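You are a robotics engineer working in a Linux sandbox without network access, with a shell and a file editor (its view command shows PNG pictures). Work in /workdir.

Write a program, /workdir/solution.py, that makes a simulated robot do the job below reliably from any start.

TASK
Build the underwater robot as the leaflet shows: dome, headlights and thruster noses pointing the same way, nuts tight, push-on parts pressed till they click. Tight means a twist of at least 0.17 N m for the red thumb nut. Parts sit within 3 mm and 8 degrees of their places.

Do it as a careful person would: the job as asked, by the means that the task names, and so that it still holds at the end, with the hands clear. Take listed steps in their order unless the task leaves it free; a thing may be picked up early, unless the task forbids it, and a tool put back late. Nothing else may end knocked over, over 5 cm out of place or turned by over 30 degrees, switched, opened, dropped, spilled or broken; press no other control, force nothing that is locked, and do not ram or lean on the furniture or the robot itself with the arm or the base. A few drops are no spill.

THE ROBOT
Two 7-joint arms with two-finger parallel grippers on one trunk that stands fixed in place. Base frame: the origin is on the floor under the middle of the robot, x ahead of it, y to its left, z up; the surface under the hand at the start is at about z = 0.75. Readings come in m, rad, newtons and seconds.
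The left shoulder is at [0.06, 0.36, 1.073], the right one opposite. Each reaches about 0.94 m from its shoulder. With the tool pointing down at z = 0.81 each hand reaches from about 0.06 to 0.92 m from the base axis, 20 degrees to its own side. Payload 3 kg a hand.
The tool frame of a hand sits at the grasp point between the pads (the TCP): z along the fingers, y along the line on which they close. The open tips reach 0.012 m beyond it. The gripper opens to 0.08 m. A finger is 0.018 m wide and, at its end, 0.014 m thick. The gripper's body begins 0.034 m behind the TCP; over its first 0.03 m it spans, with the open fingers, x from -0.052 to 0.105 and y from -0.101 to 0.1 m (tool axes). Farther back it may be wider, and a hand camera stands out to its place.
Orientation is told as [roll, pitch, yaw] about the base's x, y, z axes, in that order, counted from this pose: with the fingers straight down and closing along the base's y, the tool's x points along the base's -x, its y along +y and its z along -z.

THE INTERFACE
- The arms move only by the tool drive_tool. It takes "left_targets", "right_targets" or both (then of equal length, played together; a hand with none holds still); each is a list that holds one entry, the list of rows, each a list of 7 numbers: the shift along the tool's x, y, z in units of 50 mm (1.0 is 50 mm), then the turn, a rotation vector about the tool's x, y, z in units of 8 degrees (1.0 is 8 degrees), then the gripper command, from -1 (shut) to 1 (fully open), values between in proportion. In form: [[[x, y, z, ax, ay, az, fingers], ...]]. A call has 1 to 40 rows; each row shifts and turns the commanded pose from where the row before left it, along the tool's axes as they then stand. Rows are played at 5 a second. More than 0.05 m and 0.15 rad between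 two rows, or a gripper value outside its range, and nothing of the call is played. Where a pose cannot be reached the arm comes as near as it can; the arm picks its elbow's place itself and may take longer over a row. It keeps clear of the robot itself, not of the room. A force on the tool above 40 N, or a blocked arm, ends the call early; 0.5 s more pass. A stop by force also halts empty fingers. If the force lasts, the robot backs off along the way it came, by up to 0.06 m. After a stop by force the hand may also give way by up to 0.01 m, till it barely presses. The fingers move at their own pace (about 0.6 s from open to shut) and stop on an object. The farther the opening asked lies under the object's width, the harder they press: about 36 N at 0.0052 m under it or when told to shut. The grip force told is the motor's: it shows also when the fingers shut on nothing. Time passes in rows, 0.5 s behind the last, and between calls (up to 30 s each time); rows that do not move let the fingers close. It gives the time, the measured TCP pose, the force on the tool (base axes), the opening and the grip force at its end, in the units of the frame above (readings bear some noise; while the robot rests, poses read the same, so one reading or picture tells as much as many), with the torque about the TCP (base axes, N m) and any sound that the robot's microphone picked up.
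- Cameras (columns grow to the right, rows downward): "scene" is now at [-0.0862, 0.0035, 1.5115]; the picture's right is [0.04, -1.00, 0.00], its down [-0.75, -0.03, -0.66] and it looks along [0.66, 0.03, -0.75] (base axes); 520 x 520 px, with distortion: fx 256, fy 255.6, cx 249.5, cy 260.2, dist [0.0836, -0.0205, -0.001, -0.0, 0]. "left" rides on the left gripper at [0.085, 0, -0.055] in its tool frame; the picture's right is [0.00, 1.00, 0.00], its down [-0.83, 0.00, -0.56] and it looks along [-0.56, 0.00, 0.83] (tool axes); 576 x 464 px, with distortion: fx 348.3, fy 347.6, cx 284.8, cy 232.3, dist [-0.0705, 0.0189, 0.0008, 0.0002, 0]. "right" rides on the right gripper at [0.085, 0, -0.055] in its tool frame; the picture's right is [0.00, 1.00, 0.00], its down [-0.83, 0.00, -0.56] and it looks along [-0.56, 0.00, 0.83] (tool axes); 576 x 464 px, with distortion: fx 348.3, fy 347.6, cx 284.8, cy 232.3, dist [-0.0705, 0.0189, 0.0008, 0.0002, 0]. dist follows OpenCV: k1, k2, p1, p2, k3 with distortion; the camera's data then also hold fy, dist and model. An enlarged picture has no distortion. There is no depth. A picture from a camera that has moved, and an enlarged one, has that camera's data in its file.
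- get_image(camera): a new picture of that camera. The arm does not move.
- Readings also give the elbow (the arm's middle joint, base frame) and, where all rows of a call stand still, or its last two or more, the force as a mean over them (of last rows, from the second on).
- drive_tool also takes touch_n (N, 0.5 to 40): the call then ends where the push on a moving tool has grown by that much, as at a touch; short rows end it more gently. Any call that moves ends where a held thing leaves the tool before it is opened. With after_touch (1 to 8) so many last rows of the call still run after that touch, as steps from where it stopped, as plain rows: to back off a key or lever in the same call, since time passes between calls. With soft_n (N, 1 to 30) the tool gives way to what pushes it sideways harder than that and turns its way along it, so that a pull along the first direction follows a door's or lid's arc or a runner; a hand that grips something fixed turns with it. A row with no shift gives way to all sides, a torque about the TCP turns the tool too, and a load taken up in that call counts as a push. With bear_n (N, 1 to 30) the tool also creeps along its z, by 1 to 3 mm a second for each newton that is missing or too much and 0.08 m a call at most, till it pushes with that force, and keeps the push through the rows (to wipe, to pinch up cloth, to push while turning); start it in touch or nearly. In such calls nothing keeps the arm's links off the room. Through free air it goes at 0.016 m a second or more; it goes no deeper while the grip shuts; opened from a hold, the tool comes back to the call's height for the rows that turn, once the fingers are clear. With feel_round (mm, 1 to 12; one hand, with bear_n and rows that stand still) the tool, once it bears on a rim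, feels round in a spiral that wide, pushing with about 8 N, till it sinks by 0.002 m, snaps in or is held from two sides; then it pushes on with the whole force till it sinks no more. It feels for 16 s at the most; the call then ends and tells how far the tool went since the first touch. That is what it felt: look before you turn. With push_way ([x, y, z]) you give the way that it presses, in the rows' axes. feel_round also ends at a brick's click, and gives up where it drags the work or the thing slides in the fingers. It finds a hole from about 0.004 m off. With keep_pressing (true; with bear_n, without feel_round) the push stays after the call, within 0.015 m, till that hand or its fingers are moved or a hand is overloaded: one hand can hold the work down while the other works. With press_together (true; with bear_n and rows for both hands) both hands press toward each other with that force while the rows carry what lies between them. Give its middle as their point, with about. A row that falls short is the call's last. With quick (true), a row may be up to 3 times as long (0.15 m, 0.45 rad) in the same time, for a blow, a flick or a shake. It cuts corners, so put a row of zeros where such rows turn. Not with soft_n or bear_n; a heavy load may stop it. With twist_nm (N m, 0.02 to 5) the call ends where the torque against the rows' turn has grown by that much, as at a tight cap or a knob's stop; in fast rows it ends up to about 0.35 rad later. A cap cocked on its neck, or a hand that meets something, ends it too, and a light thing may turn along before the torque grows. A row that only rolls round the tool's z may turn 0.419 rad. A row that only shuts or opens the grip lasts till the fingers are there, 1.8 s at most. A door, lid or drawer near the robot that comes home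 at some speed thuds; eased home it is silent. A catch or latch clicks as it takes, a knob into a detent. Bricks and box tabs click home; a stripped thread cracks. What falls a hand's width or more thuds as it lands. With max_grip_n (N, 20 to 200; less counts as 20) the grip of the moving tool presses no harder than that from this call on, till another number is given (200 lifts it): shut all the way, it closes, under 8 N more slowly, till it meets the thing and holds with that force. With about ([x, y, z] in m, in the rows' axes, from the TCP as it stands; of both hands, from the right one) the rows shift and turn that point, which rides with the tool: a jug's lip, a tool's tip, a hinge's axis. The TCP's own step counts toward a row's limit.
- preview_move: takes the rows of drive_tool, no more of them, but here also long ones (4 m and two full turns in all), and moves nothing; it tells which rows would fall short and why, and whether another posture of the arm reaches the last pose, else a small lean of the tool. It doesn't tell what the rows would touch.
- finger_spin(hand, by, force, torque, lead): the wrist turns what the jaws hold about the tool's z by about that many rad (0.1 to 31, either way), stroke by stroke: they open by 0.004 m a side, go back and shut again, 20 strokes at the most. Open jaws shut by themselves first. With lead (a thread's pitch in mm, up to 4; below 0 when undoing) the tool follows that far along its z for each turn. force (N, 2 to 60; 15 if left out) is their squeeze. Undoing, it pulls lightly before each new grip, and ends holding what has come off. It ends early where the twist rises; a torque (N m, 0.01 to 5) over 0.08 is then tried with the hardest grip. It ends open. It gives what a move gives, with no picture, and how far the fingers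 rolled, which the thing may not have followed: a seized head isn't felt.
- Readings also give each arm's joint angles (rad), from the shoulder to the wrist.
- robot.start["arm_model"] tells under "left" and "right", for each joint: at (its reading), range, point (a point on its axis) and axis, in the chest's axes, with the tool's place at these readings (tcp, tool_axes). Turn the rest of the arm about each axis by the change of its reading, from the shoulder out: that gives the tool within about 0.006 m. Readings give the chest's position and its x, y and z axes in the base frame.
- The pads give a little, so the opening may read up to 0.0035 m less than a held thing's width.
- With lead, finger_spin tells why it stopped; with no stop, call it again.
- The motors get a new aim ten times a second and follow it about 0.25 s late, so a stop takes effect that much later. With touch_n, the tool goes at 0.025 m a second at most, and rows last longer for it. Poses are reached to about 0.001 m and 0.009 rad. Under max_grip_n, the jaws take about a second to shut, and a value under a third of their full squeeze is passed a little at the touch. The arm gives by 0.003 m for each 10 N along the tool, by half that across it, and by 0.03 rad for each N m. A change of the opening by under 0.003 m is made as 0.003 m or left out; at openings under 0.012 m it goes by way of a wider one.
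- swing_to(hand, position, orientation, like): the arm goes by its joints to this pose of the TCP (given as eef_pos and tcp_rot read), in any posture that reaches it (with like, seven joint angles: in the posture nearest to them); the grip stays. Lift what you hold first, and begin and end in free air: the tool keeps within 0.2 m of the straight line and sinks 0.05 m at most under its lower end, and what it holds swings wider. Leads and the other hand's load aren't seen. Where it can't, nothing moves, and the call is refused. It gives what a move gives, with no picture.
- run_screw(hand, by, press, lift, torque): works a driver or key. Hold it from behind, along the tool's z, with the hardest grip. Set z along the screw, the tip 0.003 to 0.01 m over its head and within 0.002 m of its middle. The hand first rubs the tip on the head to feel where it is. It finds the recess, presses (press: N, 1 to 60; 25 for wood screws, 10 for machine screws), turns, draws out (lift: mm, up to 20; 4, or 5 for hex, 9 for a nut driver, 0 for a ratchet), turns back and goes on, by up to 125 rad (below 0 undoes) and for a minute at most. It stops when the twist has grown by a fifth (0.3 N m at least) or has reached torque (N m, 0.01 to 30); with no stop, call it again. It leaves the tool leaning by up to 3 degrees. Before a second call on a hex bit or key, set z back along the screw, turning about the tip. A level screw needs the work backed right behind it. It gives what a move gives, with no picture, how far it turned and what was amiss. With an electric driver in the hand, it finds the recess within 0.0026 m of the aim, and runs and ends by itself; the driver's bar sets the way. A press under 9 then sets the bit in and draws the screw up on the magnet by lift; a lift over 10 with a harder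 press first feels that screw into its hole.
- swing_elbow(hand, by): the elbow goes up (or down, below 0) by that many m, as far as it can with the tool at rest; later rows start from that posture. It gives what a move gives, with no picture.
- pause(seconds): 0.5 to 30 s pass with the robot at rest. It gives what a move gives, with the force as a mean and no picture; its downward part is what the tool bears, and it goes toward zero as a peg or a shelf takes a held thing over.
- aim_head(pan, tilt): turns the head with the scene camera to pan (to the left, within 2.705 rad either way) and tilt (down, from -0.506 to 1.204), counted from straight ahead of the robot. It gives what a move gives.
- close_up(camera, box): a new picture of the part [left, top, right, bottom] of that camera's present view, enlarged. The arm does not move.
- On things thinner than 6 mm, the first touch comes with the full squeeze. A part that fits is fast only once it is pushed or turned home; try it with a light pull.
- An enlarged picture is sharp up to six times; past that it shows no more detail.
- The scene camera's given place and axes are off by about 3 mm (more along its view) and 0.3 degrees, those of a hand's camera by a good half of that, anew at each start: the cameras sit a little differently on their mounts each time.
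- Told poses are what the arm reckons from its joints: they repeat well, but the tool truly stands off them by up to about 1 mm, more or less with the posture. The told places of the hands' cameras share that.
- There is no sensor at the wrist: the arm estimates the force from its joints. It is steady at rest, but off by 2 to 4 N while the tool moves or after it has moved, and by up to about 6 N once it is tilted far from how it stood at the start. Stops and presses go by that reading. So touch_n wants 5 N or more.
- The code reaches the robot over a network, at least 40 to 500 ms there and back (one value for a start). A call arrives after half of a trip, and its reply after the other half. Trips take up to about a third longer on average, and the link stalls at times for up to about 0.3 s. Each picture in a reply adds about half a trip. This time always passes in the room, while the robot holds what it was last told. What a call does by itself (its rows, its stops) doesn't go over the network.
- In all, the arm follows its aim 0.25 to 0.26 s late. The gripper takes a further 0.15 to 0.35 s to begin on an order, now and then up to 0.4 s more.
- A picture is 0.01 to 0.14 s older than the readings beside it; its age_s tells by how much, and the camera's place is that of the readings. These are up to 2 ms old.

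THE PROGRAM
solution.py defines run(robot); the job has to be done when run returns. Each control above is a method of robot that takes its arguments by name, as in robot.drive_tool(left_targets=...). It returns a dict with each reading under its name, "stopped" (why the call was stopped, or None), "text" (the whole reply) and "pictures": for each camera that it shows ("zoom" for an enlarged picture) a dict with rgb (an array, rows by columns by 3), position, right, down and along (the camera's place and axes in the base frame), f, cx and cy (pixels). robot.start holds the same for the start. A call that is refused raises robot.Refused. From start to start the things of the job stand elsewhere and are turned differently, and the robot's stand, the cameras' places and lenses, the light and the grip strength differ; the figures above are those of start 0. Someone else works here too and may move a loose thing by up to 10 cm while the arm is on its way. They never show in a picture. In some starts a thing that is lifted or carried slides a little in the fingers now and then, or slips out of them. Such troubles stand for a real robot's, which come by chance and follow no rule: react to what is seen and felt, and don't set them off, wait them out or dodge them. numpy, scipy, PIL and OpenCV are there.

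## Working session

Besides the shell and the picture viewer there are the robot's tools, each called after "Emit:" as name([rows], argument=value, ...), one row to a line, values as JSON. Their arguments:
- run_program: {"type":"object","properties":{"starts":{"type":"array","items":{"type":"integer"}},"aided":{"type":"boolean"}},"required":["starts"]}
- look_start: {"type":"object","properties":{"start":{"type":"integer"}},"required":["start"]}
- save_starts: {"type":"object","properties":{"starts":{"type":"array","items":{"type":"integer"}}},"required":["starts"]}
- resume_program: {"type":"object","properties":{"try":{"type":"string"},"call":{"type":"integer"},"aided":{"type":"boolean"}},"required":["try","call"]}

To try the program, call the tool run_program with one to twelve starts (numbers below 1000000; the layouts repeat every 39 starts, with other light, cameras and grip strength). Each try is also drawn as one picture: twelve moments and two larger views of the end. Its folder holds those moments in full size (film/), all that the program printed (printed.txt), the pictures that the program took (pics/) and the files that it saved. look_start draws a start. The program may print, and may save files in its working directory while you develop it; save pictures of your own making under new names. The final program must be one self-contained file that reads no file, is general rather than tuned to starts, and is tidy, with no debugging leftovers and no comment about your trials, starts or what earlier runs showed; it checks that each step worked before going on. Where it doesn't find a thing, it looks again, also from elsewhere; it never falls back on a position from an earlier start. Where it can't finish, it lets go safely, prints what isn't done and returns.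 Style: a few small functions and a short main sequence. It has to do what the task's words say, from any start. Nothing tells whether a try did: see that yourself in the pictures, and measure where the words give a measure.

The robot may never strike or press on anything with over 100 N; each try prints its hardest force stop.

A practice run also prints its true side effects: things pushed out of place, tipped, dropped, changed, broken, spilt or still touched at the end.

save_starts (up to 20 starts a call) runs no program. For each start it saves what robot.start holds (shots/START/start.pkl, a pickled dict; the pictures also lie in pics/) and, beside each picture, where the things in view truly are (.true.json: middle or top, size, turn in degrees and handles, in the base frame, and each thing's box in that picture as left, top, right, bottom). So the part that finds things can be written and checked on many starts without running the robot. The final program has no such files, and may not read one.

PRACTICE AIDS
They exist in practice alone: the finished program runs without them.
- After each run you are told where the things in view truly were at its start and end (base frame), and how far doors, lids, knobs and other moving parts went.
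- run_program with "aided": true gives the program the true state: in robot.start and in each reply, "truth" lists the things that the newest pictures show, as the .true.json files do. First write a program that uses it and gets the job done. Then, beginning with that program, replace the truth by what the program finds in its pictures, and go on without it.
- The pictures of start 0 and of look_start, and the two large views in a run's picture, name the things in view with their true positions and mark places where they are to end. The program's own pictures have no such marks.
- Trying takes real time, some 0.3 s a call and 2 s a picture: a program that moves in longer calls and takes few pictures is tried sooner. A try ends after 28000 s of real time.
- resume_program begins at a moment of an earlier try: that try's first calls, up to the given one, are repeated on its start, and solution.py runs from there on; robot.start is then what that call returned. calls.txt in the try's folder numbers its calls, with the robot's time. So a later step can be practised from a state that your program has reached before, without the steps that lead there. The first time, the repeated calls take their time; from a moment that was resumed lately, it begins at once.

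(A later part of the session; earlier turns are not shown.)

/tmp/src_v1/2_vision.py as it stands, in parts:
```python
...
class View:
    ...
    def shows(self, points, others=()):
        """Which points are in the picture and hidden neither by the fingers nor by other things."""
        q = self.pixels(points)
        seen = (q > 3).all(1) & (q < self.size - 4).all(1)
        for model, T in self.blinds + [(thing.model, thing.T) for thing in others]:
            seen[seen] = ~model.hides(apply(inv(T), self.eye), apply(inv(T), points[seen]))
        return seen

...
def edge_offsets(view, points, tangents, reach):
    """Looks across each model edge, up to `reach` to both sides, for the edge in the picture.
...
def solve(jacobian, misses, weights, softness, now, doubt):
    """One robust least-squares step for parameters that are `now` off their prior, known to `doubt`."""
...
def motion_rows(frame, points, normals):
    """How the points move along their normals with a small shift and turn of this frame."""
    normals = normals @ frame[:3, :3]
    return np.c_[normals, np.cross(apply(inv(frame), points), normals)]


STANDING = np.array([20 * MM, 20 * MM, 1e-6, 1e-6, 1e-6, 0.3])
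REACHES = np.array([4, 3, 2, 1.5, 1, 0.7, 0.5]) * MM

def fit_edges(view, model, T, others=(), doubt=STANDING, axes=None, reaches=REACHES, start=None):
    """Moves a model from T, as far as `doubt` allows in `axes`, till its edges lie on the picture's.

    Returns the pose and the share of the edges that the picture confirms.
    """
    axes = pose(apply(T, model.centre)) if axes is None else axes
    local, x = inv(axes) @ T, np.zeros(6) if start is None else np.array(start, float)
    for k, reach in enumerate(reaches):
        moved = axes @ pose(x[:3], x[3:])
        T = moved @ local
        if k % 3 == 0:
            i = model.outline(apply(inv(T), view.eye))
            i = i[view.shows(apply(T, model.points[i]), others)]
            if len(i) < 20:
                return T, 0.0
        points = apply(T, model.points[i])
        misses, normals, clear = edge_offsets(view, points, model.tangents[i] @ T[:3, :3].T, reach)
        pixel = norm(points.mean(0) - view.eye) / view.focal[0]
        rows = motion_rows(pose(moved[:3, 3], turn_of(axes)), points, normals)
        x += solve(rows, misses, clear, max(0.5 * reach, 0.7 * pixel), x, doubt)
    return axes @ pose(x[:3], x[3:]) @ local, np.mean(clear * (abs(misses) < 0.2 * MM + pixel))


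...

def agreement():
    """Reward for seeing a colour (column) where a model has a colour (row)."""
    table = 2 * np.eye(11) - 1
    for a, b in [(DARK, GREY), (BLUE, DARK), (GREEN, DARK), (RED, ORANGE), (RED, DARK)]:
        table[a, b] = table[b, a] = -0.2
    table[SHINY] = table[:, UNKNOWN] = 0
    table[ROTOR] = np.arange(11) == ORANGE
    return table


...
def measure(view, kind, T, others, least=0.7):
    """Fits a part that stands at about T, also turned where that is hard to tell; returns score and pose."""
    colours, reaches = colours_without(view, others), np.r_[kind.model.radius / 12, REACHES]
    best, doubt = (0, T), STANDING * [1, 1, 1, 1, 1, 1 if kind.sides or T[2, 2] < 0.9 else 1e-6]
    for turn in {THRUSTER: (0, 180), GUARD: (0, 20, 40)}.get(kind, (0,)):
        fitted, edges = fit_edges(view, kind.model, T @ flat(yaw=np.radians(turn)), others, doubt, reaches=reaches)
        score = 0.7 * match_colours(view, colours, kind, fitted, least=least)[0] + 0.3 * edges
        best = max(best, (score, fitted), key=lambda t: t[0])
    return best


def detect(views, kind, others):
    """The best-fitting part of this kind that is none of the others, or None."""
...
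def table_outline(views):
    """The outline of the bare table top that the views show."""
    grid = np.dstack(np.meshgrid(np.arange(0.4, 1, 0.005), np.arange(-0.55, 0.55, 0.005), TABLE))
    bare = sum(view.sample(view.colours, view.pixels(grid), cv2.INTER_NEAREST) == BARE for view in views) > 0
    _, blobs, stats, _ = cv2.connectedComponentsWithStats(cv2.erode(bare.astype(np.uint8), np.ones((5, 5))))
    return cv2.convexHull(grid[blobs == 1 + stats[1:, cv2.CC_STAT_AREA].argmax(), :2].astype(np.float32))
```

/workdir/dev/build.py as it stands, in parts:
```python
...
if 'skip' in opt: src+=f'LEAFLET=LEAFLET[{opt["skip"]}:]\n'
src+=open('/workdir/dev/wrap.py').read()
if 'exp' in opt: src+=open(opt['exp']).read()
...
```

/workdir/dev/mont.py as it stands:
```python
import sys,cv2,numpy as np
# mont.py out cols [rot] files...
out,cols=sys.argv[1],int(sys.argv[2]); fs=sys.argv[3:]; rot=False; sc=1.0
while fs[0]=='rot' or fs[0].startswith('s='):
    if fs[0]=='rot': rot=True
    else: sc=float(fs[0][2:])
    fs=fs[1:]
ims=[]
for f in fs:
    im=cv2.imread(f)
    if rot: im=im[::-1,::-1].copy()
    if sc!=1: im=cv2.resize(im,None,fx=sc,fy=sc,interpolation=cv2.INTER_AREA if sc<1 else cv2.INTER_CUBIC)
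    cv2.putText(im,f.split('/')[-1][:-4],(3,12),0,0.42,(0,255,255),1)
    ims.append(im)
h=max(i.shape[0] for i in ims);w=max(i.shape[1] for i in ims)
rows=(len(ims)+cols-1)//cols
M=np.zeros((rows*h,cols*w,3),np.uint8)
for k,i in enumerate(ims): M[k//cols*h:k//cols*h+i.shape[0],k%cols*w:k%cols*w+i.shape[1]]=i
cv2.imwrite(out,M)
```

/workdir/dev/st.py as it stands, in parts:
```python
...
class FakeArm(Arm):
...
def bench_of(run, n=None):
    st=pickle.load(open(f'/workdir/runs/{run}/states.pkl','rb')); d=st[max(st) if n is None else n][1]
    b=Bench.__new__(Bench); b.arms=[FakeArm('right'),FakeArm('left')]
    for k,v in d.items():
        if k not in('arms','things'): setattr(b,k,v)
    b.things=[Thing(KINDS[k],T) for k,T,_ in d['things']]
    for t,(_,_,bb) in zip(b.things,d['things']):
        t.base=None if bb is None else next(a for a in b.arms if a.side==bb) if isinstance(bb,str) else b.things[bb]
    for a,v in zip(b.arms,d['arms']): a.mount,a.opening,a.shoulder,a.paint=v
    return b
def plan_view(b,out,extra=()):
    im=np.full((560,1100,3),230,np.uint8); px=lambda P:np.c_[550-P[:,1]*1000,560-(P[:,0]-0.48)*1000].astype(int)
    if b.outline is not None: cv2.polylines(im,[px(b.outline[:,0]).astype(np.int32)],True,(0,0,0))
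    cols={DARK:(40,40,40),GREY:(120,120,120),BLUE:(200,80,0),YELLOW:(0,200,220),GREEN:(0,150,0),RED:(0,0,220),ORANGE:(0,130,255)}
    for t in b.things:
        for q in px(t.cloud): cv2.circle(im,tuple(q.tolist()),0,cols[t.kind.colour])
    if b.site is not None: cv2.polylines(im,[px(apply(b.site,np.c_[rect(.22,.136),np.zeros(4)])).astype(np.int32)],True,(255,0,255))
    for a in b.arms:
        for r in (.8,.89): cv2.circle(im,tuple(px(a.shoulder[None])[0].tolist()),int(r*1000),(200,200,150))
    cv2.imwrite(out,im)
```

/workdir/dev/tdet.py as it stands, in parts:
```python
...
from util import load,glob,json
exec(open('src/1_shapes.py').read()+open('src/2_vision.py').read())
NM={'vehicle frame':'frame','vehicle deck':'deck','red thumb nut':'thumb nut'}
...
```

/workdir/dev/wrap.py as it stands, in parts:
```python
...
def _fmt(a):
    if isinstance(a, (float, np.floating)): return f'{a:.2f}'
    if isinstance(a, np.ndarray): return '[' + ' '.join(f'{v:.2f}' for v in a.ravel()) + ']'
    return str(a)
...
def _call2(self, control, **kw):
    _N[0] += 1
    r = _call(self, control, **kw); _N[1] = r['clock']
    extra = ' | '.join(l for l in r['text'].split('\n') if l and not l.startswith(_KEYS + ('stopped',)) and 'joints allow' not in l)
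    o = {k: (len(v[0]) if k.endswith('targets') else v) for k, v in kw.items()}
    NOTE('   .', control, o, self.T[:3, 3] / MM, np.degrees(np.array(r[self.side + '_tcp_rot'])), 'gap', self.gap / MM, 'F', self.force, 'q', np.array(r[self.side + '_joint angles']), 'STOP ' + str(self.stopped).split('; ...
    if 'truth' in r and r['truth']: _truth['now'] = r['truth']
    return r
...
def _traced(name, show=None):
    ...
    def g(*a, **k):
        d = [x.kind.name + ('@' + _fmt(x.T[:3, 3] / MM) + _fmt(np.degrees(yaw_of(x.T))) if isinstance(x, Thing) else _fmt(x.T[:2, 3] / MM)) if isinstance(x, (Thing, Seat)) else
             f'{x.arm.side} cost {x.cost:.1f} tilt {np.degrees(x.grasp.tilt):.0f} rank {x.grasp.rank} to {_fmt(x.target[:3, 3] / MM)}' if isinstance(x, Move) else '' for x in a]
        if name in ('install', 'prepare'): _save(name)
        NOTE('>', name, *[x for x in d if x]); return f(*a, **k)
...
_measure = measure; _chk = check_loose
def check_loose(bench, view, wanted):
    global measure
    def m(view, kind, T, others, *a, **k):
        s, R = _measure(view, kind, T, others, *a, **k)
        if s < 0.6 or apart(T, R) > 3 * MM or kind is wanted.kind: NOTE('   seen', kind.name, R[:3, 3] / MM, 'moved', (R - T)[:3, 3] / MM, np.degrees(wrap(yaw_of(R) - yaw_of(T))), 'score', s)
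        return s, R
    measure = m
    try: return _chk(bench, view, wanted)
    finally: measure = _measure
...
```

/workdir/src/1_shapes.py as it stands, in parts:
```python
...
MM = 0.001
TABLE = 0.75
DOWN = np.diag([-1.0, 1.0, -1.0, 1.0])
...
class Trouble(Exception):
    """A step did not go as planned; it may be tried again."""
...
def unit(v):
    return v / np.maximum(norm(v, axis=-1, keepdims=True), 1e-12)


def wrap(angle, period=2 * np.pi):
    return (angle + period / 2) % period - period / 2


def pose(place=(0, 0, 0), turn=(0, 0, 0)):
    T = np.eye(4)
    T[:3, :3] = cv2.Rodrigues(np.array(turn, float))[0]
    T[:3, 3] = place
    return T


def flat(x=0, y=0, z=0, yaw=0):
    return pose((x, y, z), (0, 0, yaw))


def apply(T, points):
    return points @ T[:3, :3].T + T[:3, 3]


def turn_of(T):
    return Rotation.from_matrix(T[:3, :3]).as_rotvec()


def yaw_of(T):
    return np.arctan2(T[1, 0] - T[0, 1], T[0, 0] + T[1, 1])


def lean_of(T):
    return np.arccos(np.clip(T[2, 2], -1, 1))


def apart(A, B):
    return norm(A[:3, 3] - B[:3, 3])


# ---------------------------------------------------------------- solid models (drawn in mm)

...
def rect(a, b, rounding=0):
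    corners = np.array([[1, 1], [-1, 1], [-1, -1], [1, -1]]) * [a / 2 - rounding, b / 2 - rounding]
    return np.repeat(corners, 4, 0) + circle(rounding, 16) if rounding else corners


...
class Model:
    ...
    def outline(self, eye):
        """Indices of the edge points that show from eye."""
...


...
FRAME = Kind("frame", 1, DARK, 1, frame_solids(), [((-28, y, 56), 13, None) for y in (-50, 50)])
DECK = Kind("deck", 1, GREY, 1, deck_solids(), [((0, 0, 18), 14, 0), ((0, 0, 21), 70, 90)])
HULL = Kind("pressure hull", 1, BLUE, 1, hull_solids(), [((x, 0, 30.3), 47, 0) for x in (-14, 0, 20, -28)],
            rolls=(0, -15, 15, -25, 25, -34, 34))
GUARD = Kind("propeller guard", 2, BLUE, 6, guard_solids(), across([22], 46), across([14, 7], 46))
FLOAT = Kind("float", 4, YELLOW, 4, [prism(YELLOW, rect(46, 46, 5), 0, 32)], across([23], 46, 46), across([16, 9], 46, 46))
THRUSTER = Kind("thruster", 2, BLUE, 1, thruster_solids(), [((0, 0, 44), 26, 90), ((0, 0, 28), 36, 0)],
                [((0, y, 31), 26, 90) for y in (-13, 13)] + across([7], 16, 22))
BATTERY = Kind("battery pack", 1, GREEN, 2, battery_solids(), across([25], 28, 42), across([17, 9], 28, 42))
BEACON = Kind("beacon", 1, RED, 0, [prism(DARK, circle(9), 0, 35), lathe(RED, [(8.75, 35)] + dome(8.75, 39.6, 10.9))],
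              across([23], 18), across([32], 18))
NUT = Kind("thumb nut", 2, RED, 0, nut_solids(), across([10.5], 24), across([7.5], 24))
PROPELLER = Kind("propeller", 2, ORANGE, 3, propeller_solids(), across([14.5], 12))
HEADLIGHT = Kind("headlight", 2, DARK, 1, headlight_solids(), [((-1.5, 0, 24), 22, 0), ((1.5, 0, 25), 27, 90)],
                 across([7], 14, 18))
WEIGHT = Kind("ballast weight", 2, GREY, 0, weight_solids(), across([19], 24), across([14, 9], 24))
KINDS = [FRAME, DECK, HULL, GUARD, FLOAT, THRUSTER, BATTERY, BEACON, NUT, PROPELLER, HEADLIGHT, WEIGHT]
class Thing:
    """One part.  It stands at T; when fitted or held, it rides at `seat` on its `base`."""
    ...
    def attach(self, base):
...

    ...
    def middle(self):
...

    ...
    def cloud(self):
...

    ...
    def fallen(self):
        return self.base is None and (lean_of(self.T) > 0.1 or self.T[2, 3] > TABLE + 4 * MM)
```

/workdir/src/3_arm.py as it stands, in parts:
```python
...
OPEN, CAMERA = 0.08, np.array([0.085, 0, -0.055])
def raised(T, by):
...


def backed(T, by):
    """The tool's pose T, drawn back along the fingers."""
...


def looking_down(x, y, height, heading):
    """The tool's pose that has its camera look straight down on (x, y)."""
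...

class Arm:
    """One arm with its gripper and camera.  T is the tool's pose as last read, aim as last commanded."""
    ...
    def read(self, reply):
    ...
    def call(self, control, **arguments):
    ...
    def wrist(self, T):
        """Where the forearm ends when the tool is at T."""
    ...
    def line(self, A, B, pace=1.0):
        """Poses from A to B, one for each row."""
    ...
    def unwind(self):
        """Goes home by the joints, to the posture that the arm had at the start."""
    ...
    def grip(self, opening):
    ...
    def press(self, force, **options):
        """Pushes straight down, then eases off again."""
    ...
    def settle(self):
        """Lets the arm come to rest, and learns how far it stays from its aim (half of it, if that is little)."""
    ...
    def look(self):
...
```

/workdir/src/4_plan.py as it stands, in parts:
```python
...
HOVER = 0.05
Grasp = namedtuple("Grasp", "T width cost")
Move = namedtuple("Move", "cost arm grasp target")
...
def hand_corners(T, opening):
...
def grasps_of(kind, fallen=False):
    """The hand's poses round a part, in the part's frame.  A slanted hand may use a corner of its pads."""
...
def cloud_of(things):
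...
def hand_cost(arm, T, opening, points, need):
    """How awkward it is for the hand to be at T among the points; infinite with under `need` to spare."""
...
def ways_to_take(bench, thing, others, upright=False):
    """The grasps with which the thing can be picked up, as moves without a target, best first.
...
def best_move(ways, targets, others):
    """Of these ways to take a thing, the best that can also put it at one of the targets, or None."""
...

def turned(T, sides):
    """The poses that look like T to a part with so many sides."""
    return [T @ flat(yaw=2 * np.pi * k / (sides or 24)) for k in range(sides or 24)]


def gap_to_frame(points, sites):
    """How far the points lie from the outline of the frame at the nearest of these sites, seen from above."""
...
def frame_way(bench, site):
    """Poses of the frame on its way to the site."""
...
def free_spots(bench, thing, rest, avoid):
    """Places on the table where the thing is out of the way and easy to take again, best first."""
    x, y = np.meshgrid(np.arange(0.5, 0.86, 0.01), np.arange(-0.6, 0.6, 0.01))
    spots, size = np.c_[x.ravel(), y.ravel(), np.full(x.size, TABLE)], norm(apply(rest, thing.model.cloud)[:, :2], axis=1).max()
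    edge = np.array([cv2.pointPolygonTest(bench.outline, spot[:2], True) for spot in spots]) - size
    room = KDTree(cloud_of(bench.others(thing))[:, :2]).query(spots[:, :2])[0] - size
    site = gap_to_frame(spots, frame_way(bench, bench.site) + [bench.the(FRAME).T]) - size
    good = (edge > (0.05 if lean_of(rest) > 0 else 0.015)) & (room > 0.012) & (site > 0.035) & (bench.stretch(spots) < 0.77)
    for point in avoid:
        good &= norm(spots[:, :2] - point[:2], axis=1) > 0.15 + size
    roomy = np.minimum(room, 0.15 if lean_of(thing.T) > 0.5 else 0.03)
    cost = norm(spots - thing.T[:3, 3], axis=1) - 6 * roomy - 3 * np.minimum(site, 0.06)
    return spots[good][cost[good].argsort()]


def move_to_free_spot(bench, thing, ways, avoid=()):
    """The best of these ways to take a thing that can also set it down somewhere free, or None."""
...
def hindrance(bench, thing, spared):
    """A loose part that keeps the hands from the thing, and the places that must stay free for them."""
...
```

```bash
cd /workdir; cat > src/5_bench.py <<'EOF'
# ---------------------------------------------------------------- knowing the bench

class Bench:
    """The two arms and what is known of the table and the parts."""

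    def __init__(self, robot):
        self.arms = [Arm(robot, "right"), Arm(robot, "left")]
        self.things, self.last_seen, self.outline, self.kept_free = [], {}, None, []
        self.failures, self.dice = 0, np.random.default_rng(0)

    def the(self, kind):
        return next(thing for thing in self.things if thing.kind is kind)

    def others(self, *things):
        return [thing for thing in self.things if thing not in things]

    def loose(self, kind=None):
        return [t for t in self.things if t.base is None and (t.kind is kind or kind is None and t.kind is not FRAME)]

    def missing(self):
        return [kind for kind in KINDS for _ in range(kind.count - sum(thing.kind is kind for thing in self.things))]

    def held(self, arm):
        return next((thing for thing in self.things if thing.base is arm), None)

    def forget(self, thing):
        self.last_seen[thing.kind.name] = thing.middle
        self.things.remove(thing)

    def stretch(self, points, arms=None):
        """How far the nearer arm has to reach out to each point."""
        return np.min([norm(points[..., :2] - arm.shoulder[:2], axis=-1) for arm in arms or self.arms], 0)


def park(bench, arm):
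    if apart(arm.T, arm.home) > 0.02:
        fly(bench, arm, arm.home)
        arm.unwind()


def travel(bench, arm, goal):
    """Takes the hand to the goal, with the other arm out of the way."""
    park(bench, bench.arms[arm is bench.arms[0]])
    fly(bench, arm, goal)


def fly(bench, arm, goal):
    """Goes up, across and down to the goal, clear of everything."""
    held = bench.held(arm)
    points = cloud_of(bench.others(held))
    load = apply(held.seat, held.model.cloud[::5]) if held else np.zeros((1, 3))
    height = TABLE
    for T in [arm.T] + arm.line(arm.T, goal):
        top = points[norm(points[:, :2] - T[:2, 3], axis=1) < 0.14, 2].max(initial=TABLE)
        lowest = min(hand_corners(T, OPEN)[:, 2].min(), apply(T, load)[:, 2].min(), arm.wrist(T)[2] - 0.1)
        height = max(height, top + 0.015 + T[2, 3] - lowest)
    way = [raised(T, max(0, height - T[2, 3])) for T in (arm.aim, goal)]
    if not arm.move(way[0], way[0], way[1], way[1], goal, pace=0.5 if held else 1):
        raise Trouble(f"the {arm.side} arm was stopped on its way: {arm.stopped}")


def overview(bench, x=0.74, shift=0.0):
    views = []
    for arm, ys in zip(bench.arms, [(-0.02, -0.24), (0.17, 0.38)]):
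        for y in ys:
            arm.opening = OPEN
            travel(bench, arm, looking_down(x, y + shift, 0.42, np.pi))
            views.append(arm.look())
    return views


def find_parts(bench, views):
    for kind in bench.missing():
        thing = detect(views, kind, bench.things)
        bench.things += [thing] if thing else []


def survey(bench):
    """Looks over the table, from other places if need be, till every part is known."""
    for x, shift in [(0.74, 0), (0.66, 0.08), (0.8, -0.08)]:
        if bench.missing():
            views = overview(bench, x, shift)
            bench.outline = table_outline(views) if bench.outline is None else bench.outline
            find_parts(bench, views)
    if bench.missing():
        raise Trouble("not found: " + ", ".join(kind.name for kind in bench.missing()))


def check_loose(bench, view, wanted=None):
    """Measures the wanted part and the loose ones that the view shows well; forgets those that are gone."""
    for thing in bench.loose() + [wanted] * (wanted in bench.loose(FRAME)):
        others = bench.others(thing)
        clear = unit(view.eye - thing.middle)[2] > 0.6 and view.shows(thing.cloud[::7], others).mean() > 0.85
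        if thing is wanted or clear and not thing.fallen:
            score, T = measure(view, thing.kind, thing.T, others, least=0.2)
            if score > 0.45:
                thing.T = T
            elif score < 0.15 or thing is wanted:
                bench.forget(thing)
    if wanted and bench.missing():
        raise Trouble(f"a {bench.missing()[0].name} is not where it was")


def calibrate(bench, arm):
    """Finds how the camera sits on the hand, from looking at the frame with the wrist turned three ways."""
    frame, views = bench.the(FRAME), []
    x, y, _ = arm.shoulder + unit(frame.middle - arm.shoulder) * min(0.74, norm(frame.middle - arm.shoulder) - 0.1)
    for heading in (1.7, 0.3, -1.1):
        travel(bench, arm, flat(x, y, TABLE + 0.19, -arm.sign * heading) @ DOWN)
        views.append(arm.look())
        check_loose(bench, views[-1], frame)
    arm.mount, frame.T = fit_mount(views, frame, bench.others(frame))
    return True


EOF
cat > src/6_steps.py <<'EOF'
# ---------------------------------------------------------------- taking and putting

FIRM = np.array([0.3 * MM, 0.7 * MM, 0.2 * MM, 1e-6, 1e-6, 0.02])
SLID = np.array([4 * MM, 0.7 * MM, 4 * MM, 1e-6, 0.15, 0.02])


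def take(bench, thing, move):
    """Looks at the thing from close by and grips it."""
    arm, grasp = move.arm, move.grasp
    planned = thing.T @ grasp.T
    arm.opening = min(grasp.width + 8 * MM, OPEN)
    travel(bench, arm, backed(planned, HOVER))
    check_loose(bench, arm.look(), thing)
    T = thing.T @ grasp.T
    if apart(T, planned) > 8 * MM or norm(turn_of(inv(T) @ planned)) > 0.15:
        raise Trouble(f"the {thing.kind.name} stands otherwise than it seemed")
    if not (arm.move(backed(T, HOVER - 5 * MM), backed(T, 35 * MM)) and arm.move(T, touch_n=8)):
        raise Trouble(f"the fingers met something beside the {thing.kind.name}")
    arm.grip(0)
    thing.attach(arm)
    if not -4 * MM < arm.gap - grasp.width < 2 * MM:
        let_go(arm, thing)
        bench.forget(thing)
        raise Trouble(f"the {thing.kind.name} was not between the fingers")


def let_go(arm, thing, base=None):
    thing.attach(base)
    arm.grip(arm.gap + 5 * MM)
    arm.move(backed(arm.aim, 20 * MM), pace=0.2)
    arm.move(backed(arm.aim, HOVER - 20 * MM))


def measure_held(bench, arm, thing, view):
    """Measures how the thing sits in the fingers; it is taken to have slid only where that shows clearly."""
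    if arm.gap < 5 * MM:
        raise Trouble(f"the {thing.kind.name} has slipped out")
    (firm, share), (slid, better) = [fit_edges([view], thing.model, thing.T, bench.others(thing), doubt, arm.T)
                                     for doubt in (FIRM, SLID)]
    thing.T = slid if better > share + 0.06 else firm


def put_down(bench, thing, move):
    """Sets the held thing on the table.  One that was not upright has to be found anew."""
    arm = move.arm
    travel(bench, arm, raised(move.target, 15 * MM) @ inv(thing.seat))
    measure_held(bench, arm, thing, arm.look())
    arm.move(raised(move.target, -1.0 * MM) @ inv(thing.seat), pace=0.05, touch_n=7)
    if apart(thing.T, move.target) > 7 * MM:
        raise Trouble(f"the {thing.kind.name} did not get down to the table")
    thing.T = move.target
    let_go(arm, thing)
    if thing.fallen:
        return bench.forget(thing)
    check_loose(bench, arm.look(), thing)


def move_aside(bench, thing, avoid=(), waiting=()):
    """Carries the thing to a free spot, or else first a part that hinders that."""
    move = move_to_free_spot(bench, thing, ways_to_take(bench, thing, bench.others(thing)), avoid)
    if not move:
        return move_aside(bench, *hindrance(bench, thing, waiting), [thing, *waiting])
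    take(bench, thing, move)
    put_down(bench, thing, move)


def empty_hands(bench):
    """After a failed try, sets down what a hand still holds, or notes that it has dropped."""
    for arm in bench.arms:
        thing = bench.held(arm)
        if thing and arm.gap < 5 * MM:
            bench.forget(thing)
        elif thing:
            move = move_to_free_spot(bench, thing, [Move(0, arm, Grasp(inv(thing.seat), arm.gap, 0), None)])
            if not (move and arm.move(raised(arm.aim, 15 * MM), pace=0.1, touch_n=10)):
                arm.move(raised(arm.aim, -0.15), touch_n=6)
                let_go(arm, thing)
                return bench.forget(thing)
            put_down(bench, thing, move)


# ---------------------------------------------------------------- the frame

def in_the_way(bench, site):
    """The loose parts that stand on the frame's way to the site, or too close to it to be taken."""
    way = frame_way(bench, site)
    return [thing for thing in bench.loose() if gap_to_frame(thing.cloud[::5], [site]).min() < 0.035
            or gap_to_frame(thing.cloud[::5], way).min() < 0.008]


def within_reach(bench, site, limit=0.79):
    """Whether both hands, fingers down, reach every seat of the frame at this site."""
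    seats = apply(site, np.c_[rect(0.16, 0.09), np.zeros(4)])
    return all(bench.stretch(seats, [arm]).max() < limit for arm in bench.arms)


def choose_site(bench, suits):
    """A pose on the table that suits the frame, with the fewest parts to move first."""
    sites = [flat(x, y, TABLE, yaw) for x, y, yaw
             in product(np.arange(0.55, 0.7, 0.01), np.arange(-0.14, 0.25, 0.01), (-1.75, -1.57, -1.4))]
    corners = np.c_[rect(0.22, 0.136), np.zeros(4)]
    sites = [site for site in sites if all(cv2.pointPolygonTest(bench.outline, c[:2], True) > 0.005 for c in apply(site, corners))]
    sites.sort(key=lambda site: len(in_the_way(bench, site)) + 2 * apart(site, bench.the(FRAME).T) + abs(yaw_of(site) + 1.57))
    for site in filter(suits, sites):
        return site
    raise Trouble("there is no place for the frame from which everything is within reach")


def bring_frame(bench, site):
    frame = bench.the(FRAME)
    others = bench.others(frame)
    move = best_move(ways_to_take(bench, frame, others, upright=True), [site], others)
    if not move:
        raise Trouble("there is no way to move the frame")
    take(bench, frame, move)
    arm, goal = move.arm, site @ inv(frame.seat)
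    arm.move(raised(arm.T, 5 * MM), raised(goal, 5 * MM), goal, pace=0.15)
    let_go(arm, frame)
    frame.T = flat(*frame.T[:2, 3], TABLE, yaw_of(frame.T))
    check_loose(bench, arm.look(), frame)


def prepare(bench):
    """Does the next thing that is needed to have the frame within reach; tells whether it is.

    A part so far out that the frame would then bar the way to it is fetched first.
    """
    def barred(thing, site):
        return bench.stretch(thing.middle) > 0.8 and not ways_to_take(bench, thing, [Thing(FRAME, site)])

    here = bench.the(FRAME).T
    site = here if within_reach(bench, here, 0.795) else choose_site(bench, lambda site: within_reach(bench, site))
    far = next((thing for thing in bench.loose() if barred(thing, site)), None)
    if far and barred(far, here):
        site, far = choose_site(bench, lambda site: not barred(far, site)), None
    bench.kept_free = frame_way(bench, site)
    hindering = [far] if far else in_the_way(bench, site) if site is not here else []
    if hindering:
        move_aside(bench, min(hindering, key=lambda thing: thing.T[0, 3]))
    elif site is not here:
        bring_frame(bench, site)
    return site is here and not far


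# ---------------------------------------------------------------- fitting

def refit_frame(bench, view):
    """Measures the frame again, by its deck once that is on."""
    frame = bench.the(FRAME)
    base = bench.the(DECK) if bench.the(DECK).base is frame else frame
    doubt = np.array([3 * MM, 3 * MM, 1 * MM, 1e-6, 1e-6, 0.03])
    T, share = fit_edges([view], base.model, base.T, bench.others(base), doubt)
    frame.T = T @ inv(base.T) @ frame.T


def insert(bench, arm, thing, base, T, depth):
    """Lines the held thing up over its seat, which is at T on the base, and lowers it till it touches."""
    def goal(height):
        return raised(base.T @ T, height) @ inv(thing.seat)

    travel(bench, arm, goal(depth + 10 * MM))
    for _ in range(3):
        view = arm.look()
        refit_frame(bench, view)
        measure_held(bench, arm, thing, view)
        if apart(goal(depth + 10 * MM), arm.T) < 2 * MM:
            break
        arm.move(goal(depth + 10 * MM))
    arm.snapped = False
    arm.move(goal(depth + 3 * MM), pace=0.1)
    arm.settle()
    arm.move(goal(-2.5 * MM), pace=0.035, touch_n=8)
    NOTE('insert', thing.kind.name, 'off', (inv(base.T @ T) @ thing.T)[:3, 3] / MM)
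    if arm.gap < 5 * MM or apart(thing.T, base.T @ T) > depth + 6 * MM:
        raise Trouble(f"the {thing.kind.name} did not get to its seat")


def is_down(thing, place):
    return thing.T[2, 3] - place[2, 3] < 2.5 * MM


def lay_in(arm, thing, place):
    if not is_down(thing, place):
        arm.press(10, feel_round=3)
        NOTE('felt', (thing.T - place)[:3, 3] / MM)
    if not is_down(thing, place):
        raise Trouble(f"the {thing.kind.name} does not go into its seat")


def press_home(arm, thing, place):
    for force in (20, 25, 30):
        arm.press(force, **({} if force == 20 or is_down(thing, place) else {"feel_round": 3}))
        NOTE('pressed', force, (thing.T - place)[:3, 3] / MM, arm.snapped)
        if arm.snapped:
            return
    raise Trouble(f"the {thing.kind.name} does not click in")


def screw_tight(arm, thing, place):
    """Spins the nut down its stud, setting the hand true again after each run of strokes."""
    grasp, height = grasps_of(NUT), thing.T[2, 3] - place[2, 3]
    thing.attach(None)
    for _ in range(6):
        reply = arm.call("finger_spin", hand=arm.side, by=31, torque=NUT_TORQUE, lead=PITCH / MM)
        height = max(0, height - abs(reply["fingers rolled"]) / (2 * np.pi) * PITCH)
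        NOTE('spun', height / MM, arm.T[2, 3] / MM)
        if "twist" in (arm.stopped or "") and height < 2.5 * MM:
            return
        arm.move(flat(*place[:2, 3], place[2, 3] + height + 17.5 * MM, yaw_of(arm.T @ DOWN)) @ DOWN, pace=0.1)
    raise Trouble("a thumb nut does not get tight")


def sits_right(bench, thing, view):
    refit_frame(bench, view)
    found, share = fit_edges([view], thing.model, thing.T, bench.others(thing), np.array([2 * MM] * 3 + [0.03] * 3))
    NOTE('verify', thing.kind.name, (inv(thing.T) @ found)[:3, 3] / MM, np.degrees(turn_of(inv(thing.T) @ found)), share)
    return share > 0.5 and apart(found, thing.T) < 3 * MM and norm(turn_of(inv(found) @ thing.T)) < 0.1


def install(bench, seat):
    """Does the next thing that is needed to fill the seat; tells whether it is filled."""
    base, moves = bench.the(seat.base), []
    for thing in bench.loose(seat.kind):
        others = bench.others(thing)
        ways = ways_to_take(bench, thing, others, upright=seat.fasten is not lay_in)
        moves.append((best_move(ways, turned(base.T @ seat.T, seat.kind.sides), others), thing))
    move, thing = min(moves, key=lambda m: m[0].cost if m[0] else 1000 + bench.stretch(m[1].middle))
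    if not move:
        move_aside(bench, thing)
        return False
    T = inv(base.T) @ move.target
    take(bench, thing, move)
    insert(bench, move.arm, thing, base, T, seat.depth)
    seat.fasten(move.arm, thing, base.T @ T)
    let_go(move.arm, thing, base)
    thing.seat = T
    if not sits_right(bench, thing, move.arm.look()) and seat.fasten is lay_in:
        bench.forget(thing)
        raise Trouble(f"the {thing.kind.name} does not sit right")
    return True


# ---------------------------------------------------------------- the job

Seat = namedtuple("Seat", "kind base T depth fasten")
NUT_TORQUE, PITCH = 0.25, 1 * MM


def seats(kind, base, xs, ys, z, depth, fasten):
    """Seats in mm on the base part, with how deep a part goes into them and how it is made fast."""
    return [Seat(kind, base, flat(x * MM, y * MM, z * MM), depth * MM, fasten) for x, y in product(xs, ys)]


LEAFLET = [*seats(WEIGHT, FRAME, [22], [45, -45], 14, 9, lay_in),
           *seats(BATTERY, FRAME, [-81], [0], 14, 9, press_home),
           *seats(HEADLIGHT, FRAME, [76], [45, -45], 14, 9, press_home),
           *seats(THRUSTER, FRAME, [-76], [45, -45], 14, 9, press_home),
           *seats(HULL, FRAME, [12.05], [0], 14, 9, lay_in),
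           *seats(DECK, FRAME, [0], [0], 76, 13, lay_in),
           *seats(NUT, DECK, [-28], [50, -50], 4, 9, screw_tight),
           *seats(PROPELLER, DECK, [22], [45, -45], 6, 8, press_home),
           *seats(BEACON, DECK, [-80], [0], 4, 11, press_home),
           *seats(GUARD, DECK, [22], [45, -45], 4, 6, press_home),
           *seats(FLOAT, DECK, [80, -80], [44, -44], 4, 11, press_home)]


def achieve(bench, step, *arguments):
    """Repeats a step till it tells that it is done, seeing to lost and fallen parts on the way."""
    bench.failures = 0
    for _ in range(30):
        try:
            empty_hands(bench)
            survey(bench)
            fallen = [thing for thing in bench.loose() if thing.fallen]
            if fallen:
                move_aside(bench, max(fallen, key=lambda thing: thing.middle[2]))
            elif step(bench, *arguments):
                return
        except Trouble as trouble:
            NOTE('TROUBLE', trouble)
            bench.failures += 1
            if bench.failures > 8:
                raise
    raise Trouble("too many tries")


def stand_clear(bench):
    """Lowers what a hand still holds till it rests, lets go of it and takes both arms back."""
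    for arm in sorted(bench.arms, key=lambda arm: -apart(arm.T, arm.home)):
        try:
            if bench.held(arm):
                arm.move(raised(arm.aim, -0.15 * (arm.gap > 5 * MM)), touch_n=6)
                let_go(arm, bench.held(arm))
            park(bench, arm)
        except Trouble as trouble:
            print(f"The {arm.side} arm is not parked: {trouble}")


def run(robot):
    bench, open_seats = Bench(robot), list(LEAFLET)
    try:
        for arm in bench.arms[::-1]:
            achieve(bench, calibrate, arm)
        achieve(bench, prepare)
        while open_seats:
            achieve(bench, install, open_seats[0])
            open_seats.pop(0)
    except Trouble as trouble:
        print(f"Giving up: {trouble}. Not fitted:", ", ".join(seat.kind.name for seat in open_seats))
    finally:
        stand_clear(bench)
EOF
python3 - <<'EOF'
p='src/2_vision.py'; s=open(p).read()
a=s.index('def fit_edges('); b=s.index('def agreement(')
s=s[:a]+'''def shown_edges(view, model, T, others):
    """Indices of the model's edge points that the view shows."""
    i = model.outline(apply(inv(T), view.eye))
    return i[view.shows(apply(T, model.points[i]), others)]


def edge_misses(view, model, T, i, reach):
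    """The model's edge points i, and what edge_offsets finds for them."""
    points = apply(T, model.points[i])
    return points, *edge_offsets(view, points, model.tangents[i] @ T[:3, :3].T, reach)


def fit_edges(views, model, T, others=(), doubt=STANDING, axes=None, reaches=REACHES):
    """Moves a model from T, as far as `doubt` allows in `axes`, till its edges lie on the pictures'.

    Returns the pose and the share of the edges that the pictures confirm.
    """
    axes = pose(apply(T, model.centre)) if axes is None else axes
    local, x = inv(axes) @ T, np.zeros(6)
    pixel = norm(apply(T, model.centre) - views[0].eye) / views[0].focal[0]
    for k, reach in enumerate(reaches):
        moved = axes @ pose(x[:3], x[3:])
        T = moved @ local
        if k % 3 == 0:
            shown = [(view, i) for view in views if len(i := shown_edges(view, model, T, others)) >= 20]
            if not shown:
                return T, 0.0
        points, misses, normals, clear = map(np.concatenate, zip(*[edge_misses(v, model, T, i, reach) for v, i in shown]))
        rows = motion_rows(pose(moved[:3, 3], turn_of(axes)), points, normals)
        x += solve(rows, misses, clear, max(0.5 * reach, 0.7 * pixel), x, doubt)
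    return axes @ pose(x[:3], x[3:]) @ local, np.mean(clear * (abs(misses) < 0.2 * MM + pixel))


def fit_mount(views, thing, others):
    """The error of a hand camera's told pose, from pictures of one thing with the wrist turned."""
    x, T0, model = np.zeros(12), thing.T, thing.model
    doubt = np.r_[[1.5 * MM] * 3, [0.003] * 3, STANDING]
    for reach in REACHES:
        T, found = T0 @ pose(x[6:9], x[9:]), []
        for view in views:
            view.T = view.told @ pose(x[:3], x[3:6])
            points, misses, normals, clear = edge_misses(view, model, T, shown_edges(view, model, T, others), reach)
            found.append(np.c_[-motion_rows(view.T, points, normals), motion_rows(T, points, normals), misses, clear])
        found = np.vstack(found)
        x += solve(found[:, :12], found[:, 12], found[:, 13], max(0.5 * reach, 0.4 * MM), x, doubt)
    return pose(x[:3], x[3:6]), T0 @ pose(x[6:9], x[9:])


'''+s[b:]
s=s.replace("fit_edges(view, kind.model, T @ flat(yaw=np.radians(turn))","fit_edges([view], kind.model, T @ flat(yaw=np.radians(turn))")
s=s.replace('''        best = max(best, (score, fitted), key=lambda t: t[0])
    return best
''','''        best = max(best, (score, fitted), key=lambda t: t[0])
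    return best[0], min(turned(best[1], kind.sides or 1), key=lambda alike: norm(turn_of(inv(T) @ alike)))
''')
s=s.replace("np.arange(-0.55, 0.55, 0.005)","np.arange(-0.55, 0.65, 0.005)")
open(p,'w').write(s)
p='src/4_plan.py'; s=open(p).read()
t='''def turned(T, sides):
    """The poses that look like T to a part with so many sides."""
    return [T @ flat(yaw=2 * np.pi * k / (sides or 24)) for k in range(sides or 24)]


'''
s=s.replace(t,'').replace("frame_way(bench, bench.site) + [bench.the(FRAME).T]","bench.kept_free + [bench.the(FRAME).T]")
open(p,'w').write(s)
p='src/1_shapes.py'; s=open(p).read()
s=s.replace("# ---------------------------------------------------------------- solid models",t+"# ---------------------------------------------------------------- solid models")
open(p,'w').write(s)
p='dev/wrap.py'; s=open(p).read()
s=s.replace("'F', self.force,","'F', np.array(r[self.side + '_contact_force']),")
s=s.replace("tilt {np.degrees(x.grasp.tilt):.0f} rank {x.grasp.rank} to {_fmt(x.target[:3, 3] / MM)}","tilt {np.degrees(lean_of(x.grasp.T @ DOWN)):.0f} w {x.grasp.width / MM:.0f} to {_fmt(x.target[:3, 3] / MM)} lean {np.degrees(lean_of(x.target)):.0f}")
s=s.replace("def check_loose(bench, view, wanted):","def check_loose(bench, view, wanted=None):").replace("or kind is wanted.kind:","or wanted and kind is wanted.kind:")
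s=s.replace("+ _fmt(np.degrees(yaw_of(x.T))) if","+ _fmt(np.degrees(yaw_of(x.T))) + (f' lean {np.degrees(lean_of(x.T)):.0f}' if x.fallen else '') if")
open(p,'w').write(s)
p='dev/st.py'; s=open(p).read()
s=s.replace("    for k,v in d.items():","    b.last_seen,b.kept_free,b.failures,b.dice={},[],0,np.random.default_rng(0)\n    for k,v in d.items():")
s=s.replace("if b.site is not None: cv2.polylines(im,[px(apply(b.site,","for site in b.kept_free[:1]: cv2.polylines(im,[px(apply(site,")
open(p,'w').write(s)
EOF
python3 --version; cat > dev/dry.py <<'EOF'
"""dry run of the planner on true layouts: no robot, parts jump to their targets"""
exec(open('/workdir/dev/st.py').read())
import sys
LOG=[]
def take(bench,thing,move): LOG.append((thing.kind.name,move.arm.side[0],round(np.degrees(lean_of(thing.T@move.grasp.T@DOWN))),round(move.cost,1)))
def put_down(bench,thing,move): thing.T=move.target; LOG[-1]=('aside',)+LOG[-1]
def bring_frame(bench,site):
    f=bench.the(FRAME); o=bench.others(f); m=best_move(ways_to_take(bench,f,o,upright=True),[site],o)
    if not m: raise Trouble('frame')
    f.T=site; LOG.append(('FRAME',site[:2,3].round(2).tolist()))
def insert(*a): pass
def let_go(arm,thing,base=None): thing.attach(base)
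def sits_right(*a): return True
def survey(b): pass
FakeArm.look=lambda s:None
_lay=lay_in
def nothing(*a): pass
def lay_in(*a): pass
LEAFLET=[s._replace(fasten=lay_in if s.fasten is _lay else nothing) for s in LEAFLET]
def NOTE(*a):
    if a[0]=='TROUBLE': LOG.append(str(a[1]))
def dry(b,verbose=False):
    LOG.clear(); t0=time.time()
    try:
        achieve(b,prepare)
        for s in LEAFLET: achieve(b,install,s)
        ok=True
    except Trouble as e: ok=False
    print('OK' if ok else 'FAIL',f'{time.time()-t0:.0f}s',[x for x in LOG if verbose or isinstance(x,str) or x[0] in('aside','FRAME') or x[2]>0]); return ok
EOF
python3 - <<'EOF'
exec(open('dev/dry.py').read())
for n in (0,4,5,1):
    st=pickle.load(open(f'runs/017_start{n}/states.pkl','rb')); k=min(k for k in st if st[k][0]=='prepare')
    b=bench_of(f'017_start{n}',k); print(n,end=' '); dry(b)
EOF
```

```text
Python 3.13.15
0 Traceback (most recent call last):
  File "<stdin>", line 4, in <module>
  File "<string>", line 25, in dry
  File "<string>", line 1242, in achieve
  File "<string>", line 1098, in prepare
  File "<string>", line 1098, in <genexpr>
  File "<string>", line 1094, in barred
  File "<string>", line 767, in ways_to_take
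  File "<string>", line 733, in grasps_of
TypeError: can't multiply sequence by non-int of type 'numpy.bool'
```

```bash
cd /workdir; sed -i 's/return self.base is None and (lean_of(self.T) > 0.1 or self.T\[2, 3\] > TABLE + 4 \* MM)/return self.base is None and bool(lean_of(self.T) > 0.1 or self.T[2, 3] > TABLE + 4 * MM)/' src/1_shapes.py; python3 - <<'EOF'
exec(open('dev/dry.py').read())
for n in (0,4,5,1):
    st=pickle.load(open(f'runs/017_start{n}/states.pkl','rb')); k=min(k for k in st if st[k][0]=='prepare')
    b=bench_of(f'017_start{n}',k); print(n,end=' '); dry(b)
EOF
```

```text
0 FAIL 91s [('aside', 'thumb nut', 'r', 0, np.float64(0.0)), ('aside', 'thumb nut', 'r', 0, np.float64(0.0)), ('aside', 'propeller guard', 'l', 0, np.float64(0.0)), ('aside', 'propeller guard', 'l', 0, np.float64(0.6)), ('aside', 'ballast weight', 'r', 7, np.float64(1.7)), ('FRAME', [0.63, 0.05]), ('aside', 'thruster', 'r', 0, np.float64(0.2)), ('aside', 'pressure hull', 'r', 26, np.float64(3.7)), ('ballast weight', 'r', 35, np.float64(6.0)), 'there is no way to move the pressure hull', 'there is no way to move the pressure hull', 'there is no way to move the pressure hull', 'there is no way to move the pressure hull', 'there is no way to move the pressure hull', 'there is no way to move the pressure hull', 'there is no way to move the pressure hull', 'there is no way to move the pressure hull', 'there is no way to move the pressure hull']
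4 FAIL 100s [('aside', 'float', 'l', 0, np.float64(0.4)), ('aside', 'propeller guard', 'r', 0, np.float64(0.0)), ('aside', 'propeller guard', 'l', 7, np.float64(0.8)), ('aside', 'float', 'l', 0, np.float64(0.2)), ('FRAME', [0.66, 0.16]), ('aside', 'thruster', 'r', 0, np.float64(0.1)), ('aside', 'beacon', 'r', 0, np.float64(0.0)), ('aside', 'pressure hull', 'r', 34, np.float64(3.3)), ('aside', 'thruster', 'r', 0, np.float64(0.2)), ('aside', 'ballast weight', 'r', 42, np.float64(9.3)), ('aside', 'thumb nut', 'l', 0, np.float64(0.0)), ('FRAME', [0.63, 0.05]), ('aside', 'battery pack', 'r', 21, np.float64(4.1)), ('aside', 'headlight', 'r', 0, np.float64(0.6)), ('aside', 'headlight', 'r', 0, np.float64(0.3)), ('aside', 'headlight', 'r', 0, np.float64(0.3)), ('aside', 'headlight', 'r', 0, np.float64(0.3)), ('aside', 'headlight', 'r', 0, np.float64(0.3)), ('aside', 'headlight', 'r', 0, np.float64(0.3)), ('aside', 'headlight', 'r', 0, np.float64(0.3)), ('aside', 'headlight', 'r', 0, np.float64(0.3)), ('aside', 'headlight', 'r', 0, np.float64(0.3)), ('aside', 'headlight', 'r', 0, np.float64(0.3)), ('aside', 'headlight', 'r', 0, np.float64(0.3)), ('aside', 'headlight', 'r', 0, np.float64(0.3)), ('aside', 'headlight', 'r', 0, np.float64(0.3)), ('aside', 'headlight', 'r', 0, np.float64(0.3)), ('aside', 'headlight', 'r', 0, np.float64(0.3)), ('aside', 'headlight', 'r', 0, np.float64(0.3)), ('aside', 'headlight', 'r', 0, np.float64(0.3)), ('aside', 'headlight', 'r', 0, np.float64(0.3)), ('aside', 'headlight', 'r', 0, np.float64(0.3)), ('aside', 'headlight', 'r', 0, np.float64(0.3)), ('aside', 'headlight', 'r', 0, np.float64(0.3)), ('aside', 'headlight', 'r', 0, np.float64(0.3)), ('aside', 'headlight', 'r', 0, np.float64(0.3)), ('aside', 'headlight', 'r', 0, np.float64(0.3)), ('aside',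 'headlight', 'r', 0, np.float64(0.3)), ('aside', 'headlight', 'r', 0, np.float64(0.3)), ('aside', 'headlight', 'r', 0, np.float64(0.3)), ('aside', 'headlight', 'r', 0, np.float64(0.3)), ('aside', 'headlight', 'r', 0, np.float64(0.3)), ('aside', 'headlight', 'r', 0, np.float64(0.3))]
5 OK 30s [('aside', 'thruster', 'r', 0, np.float64(0.2)), ('aside', 'propeller guard', 'l', 0, np.float64(0.0)), ('aside', 'propeller guard', 'l', 0, np.float64(0.1)), ('aside', 'thumb nut', 'r', 7, np.float64(3.4)), ('aside', 'thruster', 'r', 0, np.float64(0.3)), ('FRAME', [0.65, 0.02]), ('aside', 'headlight', 'r', 0, np.float64(0.4)), ('aside', 'pressure hull', 'r', 34, np.float64(3.6)), ('pressure hull', 'r', 17, np.float64(6.6)), ('deck', 'l', 21, np.float64(2.6))]
1 OK 27s [('aside', 'propeller guard', 'l', 0, np.float64(0.1)), ('aside', 'propeller guard', 'l', 0, np.float64(0.1)), ('aside', 'thumb nut', 'r', 7, np.float64(1.1)), ('aside', 'thruster', 'r', 0, np.float64(0.7)), ('aside', 'thumb nut', 'r', 7, np.float64(4.1)), ('FRAME', [0.64, 0.04]), ('aside', 'pressure hull', 'r', 26, np.float64(3.0)), ('pressure hull', 'r', 20, np.float64(14.6))]
```

```bash
cd /workdir; cat > /tmp/t.py <<'EOF'
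exec(open('dev/dry.py').read())
def why(b,kind,seat):
    base=b.the(seat.base); res=[]
    for t in b.loose(kind)[:1]:
        pts=cloud_of(b.others(t))
        for arm,g,T in product(b.arms,grasps_of(kind),turned(base.T@seat.T,kind.sides)):
            if seat.fasten is lay_in or g.T[2,2]<-.9999:
                c=hand_cost(arm,T@g.T,g.width+4*MM,pts,0.8*MM)
                if c<np.inf: res.append((round(c,1),arm.side,round(np.degrees(lean_of(g.T@DOWN))),g.width,(g.T[:3,3]/MM).round().tolist(),round(np.degrees(yaw_of(T@g.T@DOWN))),round(float(hand_cost(arm,t.T@g.T,g.width+8*MM,pts,2*MM)),1)))
    for r in sorted(res)[:12]: print(r)
    print(len(res))
for n,kind in ((0,HULL),(4,HEADLIGHT)):
    st=pickle.load(open(f'runs/017_start{n}/states.pkl','rb')); k=min(k for k in st if st[k][0]=='prepare')
    b=bench_of(f'017_start{n}',k)
    achieve(b,prepare)
    for s in LEAFLET:
        try:
            for _ in range(4):
                if install(b,s): break
            else: raise Trouble()
        except Trouble: break
    print(s.kind.name,s.T[:3,3]); why(b,s.kind,s); plan_view(b,f'/tmp/p{n}.png')
EOF
python3 /tmp/t.py | sed 's/np.float64//g'; python3 dev/mont.py /tmp/m.png 1 s=0.7 /tmp/p0.png /tmp/p4.png
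```

```text
battery pack [-0.08  0.    0.01]
((0.1), 'left', 0, 0.042, [0.0, 0.0, 32.0], 0, inf)
((0.1), 'left', 0, 0.042, [0.0, 0.0, 32.0], 0, inf)
((0.2), 'right', 0, 0.042, [0.0, 0.0, 32.0], 0, inf)
((0.2), 'right', 0, 0.042, [0.0, 0.0, 32.0], 0, inf)
((0.3), 'right', 0, 0.042, [0.0, 0.0, 32.0], -180, inf)
((0.3), 'right', 0, 0.042, [0.0, 0.0, 32.0], -180, inf)
((0.4), 'left', 0, 0.042, [0.0, 0.0, 32.0], -180, inf)
((0.4), 'left', 0, 0.042, [0.0, 0.0, 32.0], -180, inf)
((1.3), 'left', 0, 0.028, [0.0, 0.0, 32.0], -90, inf)
((1.3), 'left', 0, 0.028, [0.0, 0.0, 32.0], -90, inf)
((1.3), 'right', 0, 0.028, [0.0, 0.0, 32.0], 90, inf)
((1.3), 'right', 0, 0.028, [0.0, 0.0, 32.0], 90, inf)
12
headlight [ 0.08 -0.04  0.01]
((0.6), 'right', 0, 0.022, [-2.0, 0.0, 31.0], 90, inf)
((3.0), 'left', 0, 0.022, [-2.0, 0.0, 31.0], -90, inf)
2
```

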